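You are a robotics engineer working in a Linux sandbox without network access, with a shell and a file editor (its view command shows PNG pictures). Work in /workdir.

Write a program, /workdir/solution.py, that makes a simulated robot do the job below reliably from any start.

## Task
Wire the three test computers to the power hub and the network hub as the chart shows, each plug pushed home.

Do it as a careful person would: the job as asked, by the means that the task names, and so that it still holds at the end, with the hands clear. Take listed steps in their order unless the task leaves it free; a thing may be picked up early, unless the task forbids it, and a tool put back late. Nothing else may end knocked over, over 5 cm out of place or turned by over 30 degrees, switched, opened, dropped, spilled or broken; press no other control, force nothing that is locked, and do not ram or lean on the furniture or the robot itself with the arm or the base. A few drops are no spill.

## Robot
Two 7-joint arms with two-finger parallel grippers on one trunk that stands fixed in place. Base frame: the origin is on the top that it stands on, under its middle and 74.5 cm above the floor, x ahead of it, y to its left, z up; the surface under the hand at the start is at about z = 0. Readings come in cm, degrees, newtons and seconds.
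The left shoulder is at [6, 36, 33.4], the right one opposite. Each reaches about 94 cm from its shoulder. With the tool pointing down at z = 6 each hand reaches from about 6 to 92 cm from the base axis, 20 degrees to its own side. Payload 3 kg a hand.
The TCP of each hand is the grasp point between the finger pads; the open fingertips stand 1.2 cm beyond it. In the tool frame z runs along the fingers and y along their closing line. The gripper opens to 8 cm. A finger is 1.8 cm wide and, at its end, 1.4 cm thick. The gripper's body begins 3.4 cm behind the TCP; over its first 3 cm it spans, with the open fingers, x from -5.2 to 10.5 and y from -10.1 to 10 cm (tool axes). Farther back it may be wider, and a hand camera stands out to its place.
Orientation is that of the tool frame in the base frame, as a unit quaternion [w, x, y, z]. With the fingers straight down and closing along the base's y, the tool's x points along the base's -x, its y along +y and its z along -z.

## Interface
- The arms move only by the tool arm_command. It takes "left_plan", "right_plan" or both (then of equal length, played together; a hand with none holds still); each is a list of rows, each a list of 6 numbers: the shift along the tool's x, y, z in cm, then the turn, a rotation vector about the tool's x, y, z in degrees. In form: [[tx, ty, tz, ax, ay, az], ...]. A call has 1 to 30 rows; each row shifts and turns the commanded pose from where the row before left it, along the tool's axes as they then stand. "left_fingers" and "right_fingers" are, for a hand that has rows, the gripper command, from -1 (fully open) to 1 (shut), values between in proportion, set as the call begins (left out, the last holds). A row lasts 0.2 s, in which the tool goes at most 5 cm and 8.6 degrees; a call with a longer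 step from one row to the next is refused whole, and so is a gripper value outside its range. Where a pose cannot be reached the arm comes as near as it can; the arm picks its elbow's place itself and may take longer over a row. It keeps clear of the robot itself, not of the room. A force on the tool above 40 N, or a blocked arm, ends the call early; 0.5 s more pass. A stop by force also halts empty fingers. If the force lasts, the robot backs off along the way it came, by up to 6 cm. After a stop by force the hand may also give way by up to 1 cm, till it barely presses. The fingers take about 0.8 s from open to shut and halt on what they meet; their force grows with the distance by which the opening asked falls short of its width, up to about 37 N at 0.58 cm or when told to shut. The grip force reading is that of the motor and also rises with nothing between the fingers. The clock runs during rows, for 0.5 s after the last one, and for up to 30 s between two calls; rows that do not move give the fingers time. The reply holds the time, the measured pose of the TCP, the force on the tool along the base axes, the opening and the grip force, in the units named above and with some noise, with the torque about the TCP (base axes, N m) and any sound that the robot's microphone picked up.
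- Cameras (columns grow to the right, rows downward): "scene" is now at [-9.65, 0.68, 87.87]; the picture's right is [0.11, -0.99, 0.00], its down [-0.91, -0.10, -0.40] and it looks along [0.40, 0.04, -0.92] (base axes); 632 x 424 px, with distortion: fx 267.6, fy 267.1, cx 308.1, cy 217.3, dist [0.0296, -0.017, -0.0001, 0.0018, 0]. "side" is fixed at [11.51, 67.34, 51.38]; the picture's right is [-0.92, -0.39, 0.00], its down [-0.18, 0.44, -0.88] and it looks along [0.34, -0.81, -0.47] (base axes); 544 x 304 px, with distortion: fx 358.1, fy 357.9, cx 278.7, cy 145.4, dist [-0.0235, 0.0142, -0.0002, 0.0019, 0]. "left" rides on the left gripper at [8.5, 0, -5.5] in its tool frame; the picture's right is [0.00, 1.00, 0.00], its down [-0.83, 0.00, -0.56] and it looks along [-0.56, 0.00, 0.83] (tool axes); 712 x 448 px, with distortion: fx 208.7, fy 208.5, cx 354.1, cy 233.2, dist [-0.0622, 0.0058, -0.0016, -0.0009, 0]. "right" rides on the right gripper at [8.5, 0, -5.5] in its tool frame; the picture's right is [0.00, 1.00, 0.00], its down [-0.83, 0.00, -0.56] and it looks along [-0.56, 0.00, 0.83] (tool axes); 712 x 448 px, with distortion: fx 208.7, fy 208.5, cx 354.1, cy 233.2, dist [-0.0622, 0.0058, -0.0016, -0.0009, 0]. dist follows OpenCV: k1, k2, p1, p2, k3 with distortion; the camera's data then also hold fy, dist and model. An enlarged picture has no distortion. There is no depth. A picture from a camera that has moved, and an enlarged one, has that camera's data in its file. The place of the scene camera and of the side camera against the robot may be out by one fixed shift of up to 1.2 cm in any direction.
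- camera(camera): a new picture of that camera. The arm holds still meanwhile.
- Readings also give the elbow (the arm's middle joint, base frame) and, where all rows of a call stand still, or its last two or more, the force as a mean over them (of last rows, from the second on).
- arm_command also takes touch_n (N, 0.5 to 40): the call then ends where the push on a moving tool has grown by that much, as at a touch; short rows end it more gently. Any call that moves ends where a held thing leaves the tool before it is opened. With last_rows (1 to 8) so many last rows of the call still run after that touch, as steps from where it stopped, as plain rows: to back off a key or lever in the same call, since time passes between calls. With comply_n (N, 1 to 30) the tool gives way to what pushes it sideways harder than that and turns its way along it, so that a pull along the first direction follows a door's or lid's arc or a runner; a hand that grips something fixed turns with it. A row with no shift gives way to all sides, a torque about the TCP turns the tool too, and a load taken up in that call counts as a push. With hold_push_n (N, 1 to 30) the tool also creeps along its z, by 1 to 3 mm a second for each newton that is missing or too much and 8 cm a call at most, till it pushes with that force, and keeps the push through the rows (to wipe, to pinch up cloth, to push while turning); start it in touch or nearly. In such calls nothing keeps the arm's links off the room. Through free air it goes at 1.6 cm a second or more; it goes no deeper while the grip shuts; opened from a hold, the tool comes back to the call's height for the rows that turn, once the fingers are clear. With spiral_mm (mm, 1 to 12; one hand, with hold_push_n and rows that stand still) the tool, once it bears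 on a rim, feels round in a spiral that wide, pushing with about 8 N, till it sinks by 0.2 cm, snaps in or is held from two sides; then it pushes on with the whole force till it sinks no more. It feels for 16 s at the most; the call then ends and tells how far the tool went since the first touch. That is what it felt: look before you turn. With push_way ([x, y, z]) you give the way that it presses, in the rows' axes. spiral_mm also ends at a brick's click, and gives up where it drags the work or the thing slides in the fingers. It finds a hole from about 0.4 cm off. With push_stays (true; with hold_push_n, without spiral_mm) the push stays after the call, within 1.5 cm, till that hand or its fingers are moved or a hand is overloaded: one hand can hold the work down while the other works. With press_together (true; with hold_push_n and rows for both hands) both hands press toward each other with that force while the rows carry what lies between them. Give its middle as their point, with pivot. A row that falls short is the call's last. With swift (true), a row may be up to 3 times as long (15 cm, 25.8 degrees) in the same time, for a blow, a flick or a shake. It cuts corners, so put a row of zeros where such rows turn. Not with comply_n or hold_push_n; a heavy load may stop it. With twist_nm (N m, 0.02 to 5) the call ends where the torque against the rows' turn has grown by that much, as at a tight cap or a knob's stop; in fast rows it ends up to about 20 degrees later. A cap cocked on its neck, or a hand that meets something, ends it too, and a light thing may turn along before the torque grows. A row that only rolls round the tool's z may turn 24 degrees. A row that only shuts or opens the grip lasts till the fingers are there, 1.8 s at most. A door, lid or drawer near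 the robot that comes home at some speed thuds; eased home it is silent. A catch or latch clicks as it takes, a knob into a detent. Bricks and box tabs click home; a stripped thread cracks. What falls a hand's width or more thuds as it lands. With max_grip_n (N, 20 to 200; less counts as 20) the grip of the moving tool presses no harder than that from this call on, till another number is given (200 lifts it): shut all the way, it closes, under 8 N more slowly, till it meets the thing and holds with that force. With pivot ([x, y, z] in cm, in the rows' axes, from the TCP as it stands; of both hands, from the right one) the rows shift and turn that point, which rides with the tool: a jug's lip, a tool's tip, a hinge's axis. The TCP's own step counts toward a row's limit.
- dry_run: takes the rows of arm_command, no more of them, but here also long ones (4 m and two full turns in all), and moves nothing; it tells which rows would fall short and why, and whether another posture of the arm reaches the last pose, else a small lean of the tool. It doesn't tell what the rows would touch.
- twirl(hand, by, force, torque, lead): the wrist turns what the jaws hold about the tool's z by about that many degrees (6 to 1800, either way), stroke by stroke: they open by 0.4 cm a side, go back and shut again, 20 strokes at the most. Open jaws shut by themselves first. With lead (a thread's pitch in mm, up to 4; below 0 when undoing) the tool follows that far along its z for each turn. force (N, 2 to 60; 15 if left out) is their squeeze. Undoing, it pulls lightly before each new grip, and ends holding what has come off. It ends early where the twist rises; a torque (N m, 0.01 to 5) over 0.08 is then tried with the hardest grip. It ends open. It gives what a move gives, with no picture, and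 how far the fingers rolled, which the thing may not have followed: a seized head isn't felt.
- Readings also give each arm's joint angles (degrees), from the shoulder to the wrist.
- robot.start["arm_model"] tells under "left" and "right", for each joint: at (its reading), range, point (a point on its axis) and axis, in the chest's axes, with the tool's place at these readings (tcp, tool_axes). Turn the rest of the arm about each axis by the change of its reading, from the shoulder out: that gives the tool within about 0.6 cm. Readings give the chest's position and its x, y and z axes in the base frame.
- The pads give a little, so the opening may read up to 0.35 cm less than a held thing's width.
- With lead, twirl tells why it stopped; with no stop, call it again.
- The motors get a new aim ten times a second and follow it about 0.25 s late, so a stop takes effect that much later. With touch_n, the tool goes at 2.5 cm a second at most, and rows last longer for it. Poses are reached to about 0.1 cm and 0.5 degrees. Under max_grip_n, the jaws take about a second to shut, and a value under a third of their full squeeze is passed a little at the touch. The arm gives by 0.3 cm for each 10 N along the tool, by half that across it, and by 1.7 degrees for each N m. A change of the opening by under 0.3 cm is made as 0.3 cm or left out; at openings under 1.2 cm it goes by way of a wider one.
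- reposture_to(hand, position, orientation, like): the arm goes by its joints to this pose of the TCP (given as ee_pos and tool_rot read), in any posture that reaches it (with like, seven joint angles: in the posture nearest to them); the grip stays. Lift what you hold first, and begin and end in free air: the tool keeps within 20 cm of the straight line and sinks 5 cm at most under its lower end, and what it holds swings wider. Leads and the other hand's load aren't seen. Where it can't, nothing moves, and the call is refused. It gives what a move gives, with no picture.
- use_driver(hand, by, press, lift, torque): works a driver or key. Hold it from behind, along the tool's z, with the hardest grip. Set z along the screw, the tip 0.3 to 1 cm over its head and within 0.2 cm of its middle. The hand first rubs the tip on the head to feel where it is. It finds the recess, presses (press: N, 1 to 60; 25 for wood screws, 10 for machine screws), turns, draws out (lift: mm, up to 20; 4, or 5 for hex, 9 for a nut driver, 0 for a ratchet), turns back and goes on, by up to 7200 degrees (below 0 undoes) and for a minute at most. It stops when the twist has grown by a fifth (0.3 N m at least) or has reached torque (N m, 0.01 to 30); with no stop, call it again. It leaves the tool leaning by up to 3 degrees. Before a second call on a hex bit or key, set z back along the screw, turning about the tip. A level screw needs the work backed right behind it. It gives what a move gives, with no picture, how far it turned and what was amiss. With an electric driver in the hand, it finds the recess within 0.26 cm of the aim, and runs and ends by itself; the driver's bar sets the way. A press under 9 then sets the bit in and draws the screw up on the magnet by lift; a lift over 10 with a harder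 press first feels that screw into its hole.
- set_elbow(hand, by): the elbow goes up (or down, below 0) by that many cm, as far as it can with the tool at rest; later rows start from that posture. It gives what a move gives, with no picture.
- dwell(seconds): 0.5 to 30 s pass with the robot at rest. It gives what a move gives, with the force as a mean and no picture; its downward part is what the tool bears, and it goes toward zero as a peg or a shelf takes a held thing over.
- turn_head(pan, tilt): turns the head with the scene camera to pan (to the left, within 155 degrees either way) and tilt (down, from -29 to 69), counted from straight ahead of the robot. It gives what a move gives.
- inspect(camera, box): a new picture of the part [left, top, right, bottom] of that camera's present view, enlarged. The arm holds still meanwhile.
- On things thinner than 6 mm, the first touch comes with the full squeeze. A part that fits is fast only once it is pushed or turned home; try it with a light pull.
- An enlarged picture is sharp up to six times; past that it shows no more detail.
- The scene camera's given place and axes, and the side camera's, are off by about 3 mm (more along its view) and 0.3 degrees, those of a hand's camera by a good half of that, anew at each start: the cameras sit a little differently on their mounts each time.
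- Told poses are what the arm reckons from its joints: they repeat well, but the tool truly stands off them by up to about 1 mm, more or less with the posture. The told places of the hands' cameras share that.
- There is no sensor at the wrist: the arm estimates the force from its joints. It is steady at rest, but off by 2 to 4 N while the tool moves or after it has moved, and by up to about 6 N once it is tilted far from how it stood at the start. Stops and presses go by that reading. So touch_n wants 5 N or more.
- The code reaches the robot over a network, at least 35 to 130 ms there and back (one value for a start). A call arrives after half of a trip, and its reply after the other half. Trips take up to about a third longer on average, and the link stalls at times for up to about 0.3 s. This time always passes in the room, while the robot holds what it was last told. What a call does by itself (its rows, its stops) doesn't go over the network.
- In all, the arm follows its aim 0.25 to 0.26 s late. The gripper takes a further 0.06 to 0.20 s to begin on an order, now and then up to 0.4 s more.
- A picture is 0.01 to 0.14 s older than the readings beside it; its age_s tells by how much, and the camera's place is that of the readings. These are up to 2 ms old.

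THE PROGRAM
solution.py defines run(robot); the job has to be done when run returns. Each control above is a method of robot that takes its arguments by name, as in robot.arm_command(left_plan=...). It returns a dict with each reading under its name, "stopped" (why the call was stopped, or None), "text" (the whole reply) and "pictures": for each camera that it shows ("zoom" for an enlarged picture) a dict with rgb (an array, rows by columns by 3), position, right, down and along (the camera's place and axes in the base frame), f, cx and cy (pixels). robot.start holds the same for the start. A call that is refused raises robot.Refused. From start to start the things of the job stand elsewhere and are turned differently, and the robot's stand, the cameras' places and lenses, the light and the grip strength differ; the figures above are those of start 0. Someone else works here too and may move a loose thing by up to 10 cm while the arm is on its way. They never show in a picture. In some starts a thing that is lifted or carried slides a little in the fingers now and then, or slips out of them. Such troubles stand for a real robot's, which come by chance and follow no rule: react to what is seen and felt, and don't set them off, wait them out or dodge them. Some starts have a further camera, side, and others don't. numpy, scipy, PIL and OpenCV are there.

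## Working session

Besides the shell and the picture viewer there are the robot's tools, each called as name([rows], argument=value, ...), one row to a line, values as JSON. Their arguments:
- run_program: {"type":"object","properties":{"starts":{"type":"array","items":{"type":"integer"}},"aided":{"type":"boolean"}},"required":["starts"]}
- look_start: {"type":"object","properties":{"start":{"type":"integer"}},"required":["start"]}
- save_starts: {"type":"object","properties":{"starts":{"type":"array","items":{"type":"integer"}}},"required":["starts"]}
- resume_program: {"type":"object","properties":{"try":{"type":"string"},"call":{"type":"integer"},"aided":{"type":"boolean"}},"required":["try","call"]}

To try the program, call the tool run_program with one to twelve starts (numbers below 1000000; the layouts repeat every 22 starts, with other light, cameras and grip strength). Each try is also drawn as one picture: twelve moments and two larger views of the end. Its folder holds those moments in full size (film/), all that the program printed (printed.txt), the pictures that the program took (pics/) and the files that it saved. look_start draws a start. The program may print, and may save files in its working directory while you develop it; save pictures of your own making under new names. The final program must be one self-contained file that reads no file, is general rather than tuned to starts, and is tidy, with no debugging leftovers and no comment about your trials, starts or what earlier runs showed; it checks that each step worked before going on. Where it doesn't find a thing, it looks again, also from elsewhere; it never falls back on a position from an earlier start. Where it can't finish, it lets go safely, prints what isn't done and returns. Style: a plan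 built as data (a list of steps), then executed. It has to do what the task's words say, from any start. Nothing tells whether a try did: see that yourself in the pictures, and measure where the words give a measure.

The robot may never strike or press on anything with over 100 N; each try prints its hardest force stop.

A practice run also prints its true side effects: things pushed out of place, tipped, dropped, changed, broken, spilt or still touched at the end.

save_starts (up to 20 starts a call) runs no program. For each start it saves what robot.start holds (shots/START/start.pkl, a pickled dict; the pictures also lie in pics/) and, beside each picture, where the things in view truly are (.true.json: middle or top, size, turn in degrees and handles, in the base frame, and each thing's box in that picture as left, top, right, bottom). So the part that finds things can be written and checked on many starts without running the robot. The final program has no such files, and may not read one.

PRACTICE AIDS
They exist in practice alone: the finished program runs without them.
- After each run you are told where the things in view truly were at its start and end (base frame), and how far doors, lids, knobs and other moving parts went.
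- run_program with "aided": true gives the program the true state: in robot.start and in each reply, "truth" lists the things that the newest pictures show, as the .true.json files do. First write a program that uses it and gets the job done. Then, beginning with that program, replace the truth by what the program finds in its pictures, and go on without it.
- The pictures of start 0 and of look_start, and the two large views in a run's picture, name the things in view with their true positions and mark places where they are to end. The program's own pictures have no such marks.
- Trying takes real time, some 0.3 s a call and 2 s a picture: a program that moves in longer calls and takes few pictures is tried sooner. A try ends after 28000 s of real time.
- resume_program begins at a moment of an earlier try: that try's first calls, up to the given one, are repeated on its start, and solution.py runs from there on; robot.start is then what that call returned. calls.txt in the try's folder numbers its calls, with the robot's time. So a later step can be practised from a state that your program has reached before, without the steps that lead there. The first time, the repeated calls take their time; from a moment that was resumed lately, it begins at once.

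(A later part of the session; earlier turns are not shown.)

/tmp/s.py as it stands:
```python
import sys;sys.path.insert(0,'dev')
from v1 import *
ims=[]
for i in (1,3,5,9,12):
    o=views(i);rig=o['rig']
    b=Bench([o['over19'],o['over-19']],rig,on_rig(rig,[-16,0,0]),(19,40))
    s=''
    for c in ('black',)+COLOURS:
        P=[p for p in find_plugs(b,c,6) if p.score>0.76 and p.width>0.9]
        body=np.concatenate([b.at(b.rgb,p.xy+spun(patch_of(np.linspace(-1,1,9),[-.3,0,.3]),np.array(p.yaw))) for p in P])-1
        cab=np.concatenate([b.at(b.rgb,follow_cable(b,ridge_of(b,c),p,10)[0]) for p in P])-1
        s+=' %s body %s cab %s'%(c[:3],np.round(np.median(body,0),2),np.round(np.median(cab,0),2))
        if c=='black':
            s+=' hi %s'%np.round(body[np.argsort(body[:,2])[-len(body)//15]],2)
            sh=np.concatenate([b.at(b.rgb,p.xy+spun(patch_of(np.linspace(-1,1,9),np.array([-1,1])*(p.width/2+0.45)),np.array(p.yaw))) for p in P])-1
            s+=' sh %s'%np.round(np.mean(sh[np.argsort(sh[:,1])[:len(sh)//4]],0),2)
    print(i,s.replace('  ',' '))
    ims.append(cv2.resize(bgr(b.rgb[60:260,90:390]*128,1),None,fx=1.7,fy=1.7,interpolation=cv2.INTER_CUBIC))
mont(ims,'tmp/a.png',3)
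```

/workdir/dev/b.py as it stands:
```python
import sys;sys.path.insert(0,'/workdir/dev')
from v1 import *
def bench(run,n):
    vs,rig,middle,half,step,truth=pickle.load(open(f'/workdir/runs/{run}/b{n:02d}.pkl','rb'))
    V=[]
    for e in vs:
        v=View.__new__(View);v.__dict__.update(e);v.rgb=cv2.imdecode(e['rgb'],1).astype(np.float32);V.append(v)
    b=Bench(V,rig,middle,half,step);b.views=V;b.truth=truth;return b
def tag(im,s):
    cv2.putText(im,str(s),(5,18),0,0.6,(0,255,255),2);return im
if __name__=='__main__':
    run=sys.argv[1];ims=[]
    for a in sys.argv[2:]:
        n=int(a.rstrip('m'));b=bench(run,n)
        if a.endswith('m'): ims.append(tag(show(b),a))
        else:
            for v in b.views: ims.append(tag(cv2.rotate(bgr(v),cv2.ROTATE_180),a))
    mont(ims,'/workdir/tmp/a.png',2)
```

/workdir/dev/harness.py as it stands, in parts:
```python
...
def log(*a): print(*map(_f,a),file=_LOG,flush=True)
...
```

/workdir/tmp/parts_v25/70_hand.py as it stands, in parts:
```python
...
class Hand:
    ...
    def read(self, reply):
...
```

View /workdir/tmp/a.png

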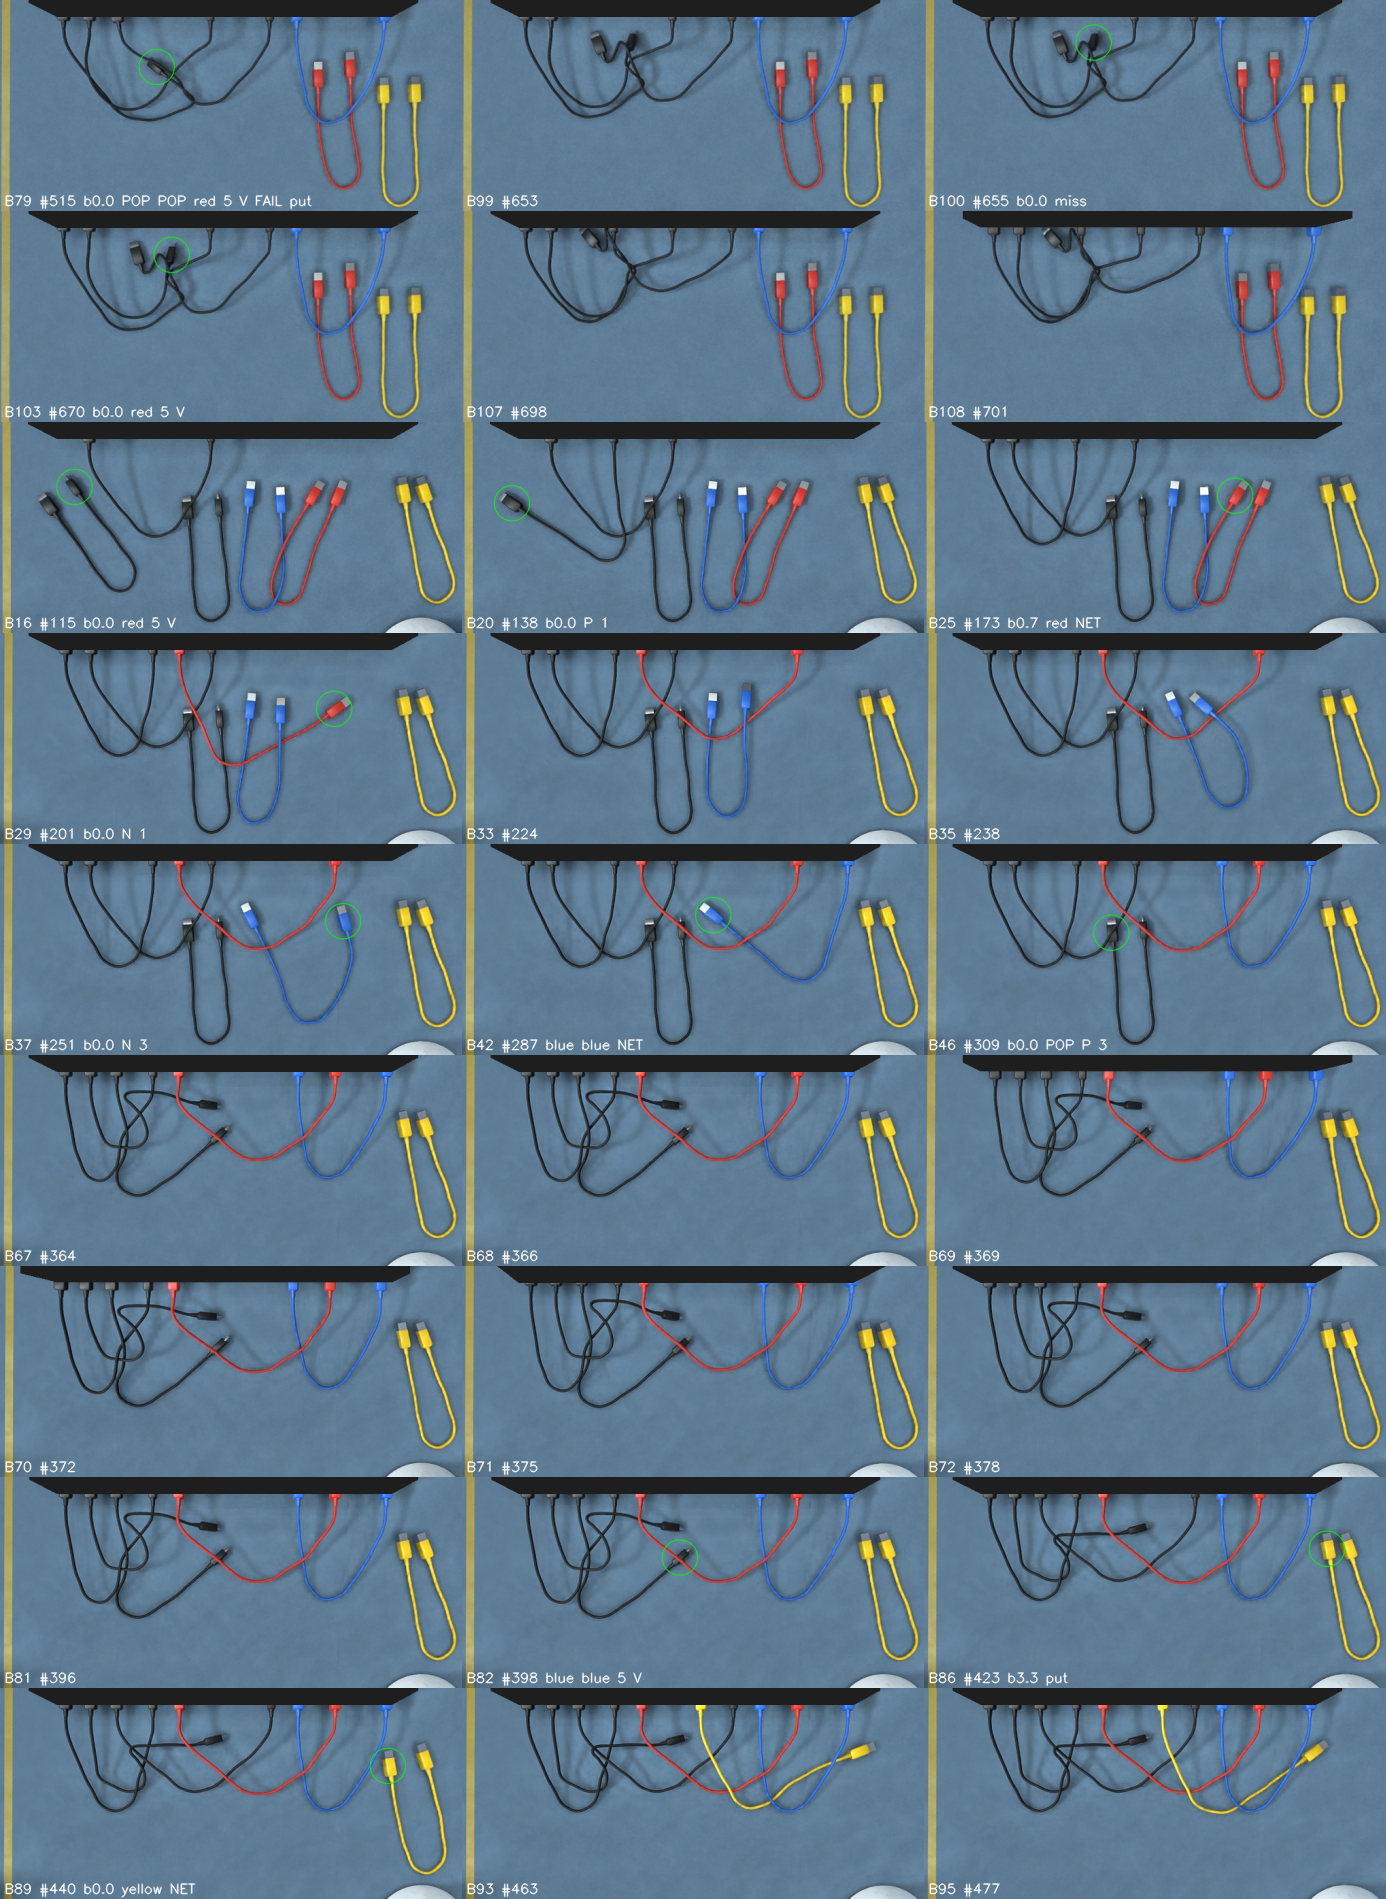

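```bash
cd /workdir; grep -n -A16 "#309 loose_leads" runs/042_start108/log.txt | cut -c1-260; sed -n '311,330p' runs/042_start108/calls.txt | tr '\n' ';'; echo; python dev/s.py 042_start103 042_start216 042_start122 042_start115 042_start109 042_start99 | grep -v "regrip\|spirals" | sed -E 's/ s[01]\.[0-9]+ w[-0-9.]+//; s/ r-?0 / /' | cut -c1-170; python dev/b.py 042_start108 47 48
```

```text
153:  #309 loose_leads B46 black -> ((<black round [29.5 -6.4] y3 s0.00 w0.92> <black flat [28.9 -1.7] y6 s0.91 w1.58>))
154-  #309 loose_ends -> (E(<black flat [28.9 -1.7] y6 s0.91 w1.58> POWER 3 t0.0 False) E(<black round [29.5 -6.4] y3 s0.00 w0.92> blue 5 V t0.0 False))
155-  #309 choose_grasp B46 L -> G([28.7 -1.7  1.4] y6 p4 r0 o2.4 b0.0 direct c0.1) in[0.3 0. ] leave
156-  #311 look_closely -> (B47 <black flat [29.  -1.6] y4 s0.86 w1.70>)
157-  #311 choose_grasp B47 L -> G([28.8 -1.6  1.4] y4 p4 r0 o2.5 b0.0 direct c0.0) in[-0. -0.] leave
158-  #311 chosen <black flat [29.  -1.6] y4 s0.86 w1.70> G([28.8 -1.6  1.4] y4 p4 r0 o2.5 b0.0 direct c0.0) in[-0. -0.] leave POWER 3 left
159-  #313 still_there B48 -> True
160-      stop#318 touch [28.91 -1.61  1.54]
161-  #319 pick_up -> True (1.66) 0.37
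162-      squared (1.63) 0.00
163-      stop#323 touch [28.32 -1.6   1.65]
164-      heard#325 pop [34.83  7.86  7.55]
165-      grip 49 [ 0.22 -1.12  4.  ] [0. 0. 0.]
166-      stop#329 touch [36.58  7.8   6.42]
167-      heard#332 snap [38.99  7.8   5.32]
168-  #335 push_in POWER 3 -> True
169-      seat 50 POWER 2 True
311 554.6 s inspect;312 556.9 s arm_command;313 557.0 s inspect;314 558.4 s arm_command;315 561.0 s arm_command;316 561.8 s arm_command;317 563.8 s arm_command;318 565.7 s arm_command;319 571.9 s arm_command;320 573.1 s arm_command;321 574.1 s arm_command;322 578.1 s arm_command;323 579.4 s arm_command;324 580.8 s arm_command;325 583.2 s arm_command;326 583.3 s inspect;327 584.9 s arm_command;328 585.0 s inspect;329 586.9 s arm_command;330 588.5 s arm_command;
== 042_start103 All six leads are in as the chart shows.
  #334 put_down P([26.3 -25.6 1.4] y20 p-4 r0) 4.00 -> | <yellow patch [30.3 -32.2] y34> G([26.7 -34.7 1.4] y34 p-4 o2.0 b4.3 c4.7) yellow NET left
  jump#348 False 0.27 [72. 13. 10. 108. -10. 67. -37.] [71. 13. 10. 111. -8. 62. -38.] P([16.8 -21.4 28.] y-123 p-10 r0)
  stop#357 the force on the tool passed its limit at 40 N (the readings [31.36 -34.1 1.39]
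  jump#420 True 3.03 [56. 37. 23. 88. -12. 60. -115.] [46. 40. 36. 88. -21. 62. -110.] P([23.6 -31.3 20.] y-196 p4 r0)
   {'in': 12, 'sweep': 2, 'roll': 6, 'spiral': 4} True t=899 cpu=81
== 042_start216 All six leads are in as the chart shows.
  jump#144 True 3.72 [72. 28. 2. 99. 2. 56. 40.] [56. 29. 20. 99. -9. 57. 47.] P([23.5 -27.1 20.] y-33 p-4 r0)
  #162 put_down P([32.2 -36.1 1.5] y0 p18 r0) 7.40 -> | <blue patch [32.7 -32.7] y-23> G([31.7 -32.3 1.5] y-23 p12 o2.4 b0.7 c4.2) NETWORK 3 left
  #208 put_down P([21.9 -13. 1.4] y-0 p4 r0) 4.00 -> | <black flat [29.2 -9.5] y23> G([25.1 -11.4 1.4] y23 p4 o2.0 b4.3 c4.6) leave POWER 3 left
  elbow (-4.29 -44.49 63.20)
  #369 put_down P([32.1 -49.7 1.5] y40 p-10 r0) 4.00 -> | <yellow patch [36.7 -42.3] y38> G([33.3 -44.9 1.5] y23 p-10 o2.4 b4.3 c5.1) yellow NET right
   {'in': 12, 'sweep': 4, 'roll': 7, 'spiral': 2} True t=748 cpu=81
== 042_start122 All six leads are in as the chart shows.
  #293 choose_end -> None
  #296 choose_end -> None
  #298 choose_end -> None
  #301 choose_end -> None
  #304 choose_end -> None
  #304 connect yellow NET-NETWORK 2 -> False t=527 cpu=71
  seat 80 red NET False
  #437 press_home red NET -> None
   {'in': 12, 'sweep': 2, 'roll': 11, 'spiral': 3} True t=719 cpu=89
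== 042_start115 All six leads are in as the chart shows.
  #159 pick_up -> False (0.07) 18.11 | <black flat [33.7 11.6] y48> G([32.7 10.9 2.] y48 p20 r-10 o2.2 b0.7 direct c2.3) POWER 2 right
  #177 put_down P([27.1 12.8 1.5] y44 p12 r0) 4.00 -> | <black flat [34.2 11.2] y51> G([31.1 7.7 1.5] y44 p12 o2.0 b4.3 c4.7) POWER 2 right
  snag#406 5
  #411 put_down P([22.8 -23. 1.5] y0 p12 r0) 4.00 -> 6.95 | <yellow patch [34. -29.8] y-71> G([28.8 -20.7 1.5] y-30 p12 o2.4 b10.3 c7.1) yellow NET left
  snag#426 5
  #431 put_down P([24.8 -23. 1.5] y0 p12 r0) 4.00 -> 7.14 | <yellow patch [35.4 -27.6] y-52> G([29.5 -21.4 1.5] y-25 p12 o2.4 b8.3 c6.0) yellow NET left
  #450 put_down P([24.8 -23. 1.5] y0 p12 r0) 4.00 -> | <yellow patch [35.9 -23.5] y-18> G([30.5 -21.8 1.5] y-13 p12 o2.0 b5.3 c5.1) leave yellow NET left
  #457 pick_up -> False () 7.05 | <yellow patch [35.9 -23.5] y-18> G([30.5 -21.8 1.5] y-13 p12 o2.0 b5.3 c5.1) leave yellow NET left
  seat 88 blue NET False
  #516 press_home blue NET -> None
   {'in': 12, 'sweep': 1, 'roll': 5, 'spiral': 0} True t=918 cpu=96
== 042_start109 All six leads are in as the chart shows.
  #110 put_down P([27.7 -26.7 1.4] y-40 p4 r0) 4.00 -> | <blue patch [32.4 -13.6] y29> G([29.4 -15.3 1.4] y29 p4 o2.0 b3.3 c4.3) leave NETWORK 3 left
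  #380 put_down P([25.3 -27.2 1.5] y40 p-16 r0) 4.00 -> | <yellow patch [33.1 -33.8] y10> G([26.5 -35. 1.5] y5 p-16 o2.0 b6.8 c5.6) yellow NET left
   {'in': 12, 'sweep': 2, 'roll': 7, 'spiral': 1} True t=875 cpu=76
== 042_start99 All six leads are in as the chart shows.
  #319 put_down P([25.4 -25.9 1.4] y20 p-4 r0) 4.00 -> | <yellow patch [32.3 -31.5] y23> G([27.3 -33.6 1.4] y21 p-4 o2.0 b5.3 c5.0) yellow NET left
   {'in': 12, 'sweep': 3, 'roll': 4, 'spiral': 1} True t=772 cpu=67
```

View /workdir/tmp/a.png

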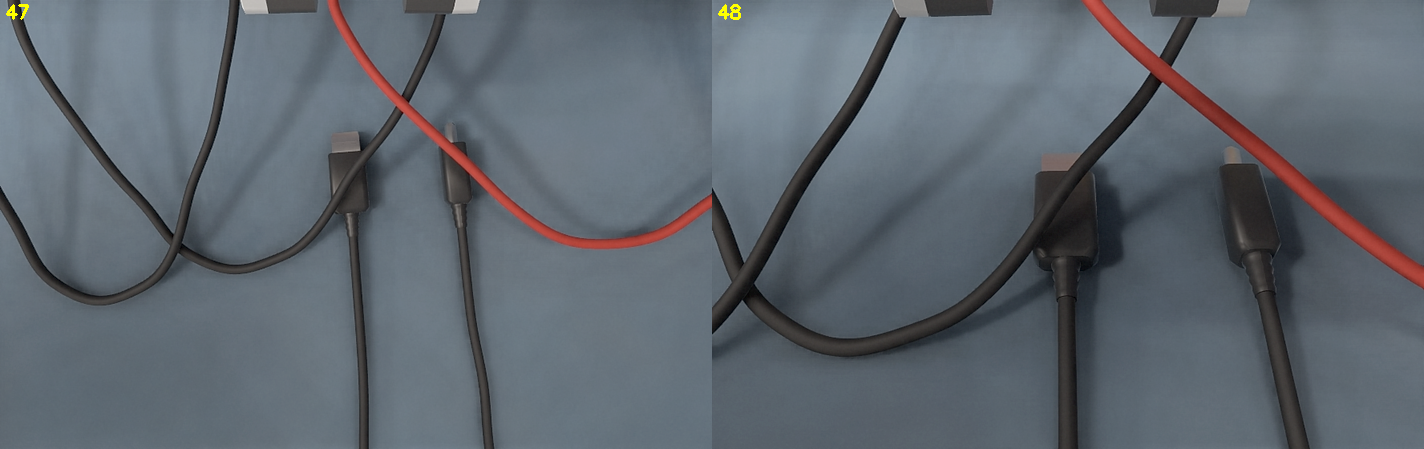

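```bash
cd /workdir; python - <<'E'
import glob,re
n=0
for d in sorted(glob.glob('runs/02[89]_*')+glob.glob('runs/03[0-6]_*')+glob.glob('runs/04*')):
    try: L=open(d+'/log.txt').read().split('\n')
    except: continue
    for i,l in enumerate(L):
        if 'chosen' in l: ch=l
        if 'pick_up -> True' in l:
            prev=[x for x in L[max(i-6,0):i] if 'chosen' in x]
            if not prev or ' leave' not in ch: continue
            n+=1
            k=int(re.search(r'#(\d+)',l)[1]);nx=L[i+1:i+3];sq='squared' in nx[0];s=nx[1] if sq else nx[0]
            m=re.search(r'stop#(\d+)',s)
            if m and (sq or int(m[1])==k+1):
                rest=[]
                for x in L[i+1:i+25]:
                    if 'pop' in x: rest.append('POP')
                    if 'push_in' in x or 'put_down' in x: rest.append(x.strip()[:40]);break
                print(d[5:],re.sub(r'\s+',' ',ch.split('G(')[1])[:70],s.strip()[:50],rest)
print(n)
E
```

```text
029_start48 [ 28.5 -24.5 1.4] y38 p4 r0 o2.3 b0.0 direct c0.7) in[-0.2 0.2] leave  stop#437 touch [ 28.48 -24.67   1.66] ['#449 push_in yellow NET -> True']
041_start194 [26.9 -7.7 1.4] y-199 p4 r0 o1.9 b0.0 direct c0.1) leave yellow 5 V le stop#61 touch [27.51 -7.97  1.63] ['#110 push_in yellow 5 V -> False']
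041_start194 [29. -2.1 1.5] y24 p12 r0 o2.4 b10.3 c12.5) leave POWER 3 left stop#411 touch [28.49 -3.32  1.73] ['POP', '#418 put_down P([23.7 -7.2  1.5] y24 p12']
042_start108 [28.8 -1.6 1.4] y4 p4 r0 o2.5 b0.0 direct c0.0) in[-0. -0.] leave POWE stop#323 touch [28.32 -1.6   1.65] ['POP', '#335 push_in POWER 3 -> True']
042_start115 [ 28.5 -20.5 1.5] y32 p12 r0 o2.6 b0.0 direct c1.4) in[ 0.5 -0.8] leav stop#486 touch [ 28.21 -20.76   1.72] ['#498 push_in yellow NET -> True']
042_start99 [ 23.4 -20.8 1.4] y-278 p4 r0 o2.6 b0.0 direct c1.5) in[-0.8 0.4] leav stop#415 touch [ 23.76 -20.99   1.65] ['#428 push_in yellow NET -> True']
80
```

```bash
cd /workdir; ls; ls dev dev/parts; wc -l dev/parts/*.py; cat dev/build.sh
```

```text
__pycache__
dev
log.txt
pics
runs
shots
solution.py
start0
tmp
dev:
b.py
base.py
build.sh
e.py
ed.py
exp1.py
exp10.py
exp2.py
exp3.py
exp4.py
exp5.py
exp6.py
exp7.py
exp8.py
exp9.py
exphead.py
f.py
g.py
h.py
h2.py
h3.py
harness.py
k2.py
kin.py
lay.py
lay2.py
log.txt
m.py
mock.py
p.py
parts
q.py
s.py
t.py
u.py
v1.py
w.py
z.py

dev/parts:
10_geom.py
20_fingers.py
30_rig.py
35_chart.py
40_leads.py
45_arm.py
50_grasp.py
55_grip.py
70_hand.py
80_job.py
   200 dev/parts/10_geom.py
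    25 dev/parts/20_fingers.py
    81 dev/parts/30_rig.py
   104 dev/parts/35_chart.py
   379 dev/parts/40_leads.py
    67 dev/parts/45_arm.py
   355 dev/parts/50_grasp.py
    83 dev/parts/55_grip.py
   123 dev/parts/70_hand.py
   645 dev/parts/80_job.py
  2062 total
#!/bin/bash
cd /workdir; if [ "$1" = final ]; then cat dev/parts/*.py > solution.py; else cat dev/parts/*.py dev/harness.py $@ > solution.py; fi; python -m py_compile solution.py && wc -l solution.py
```

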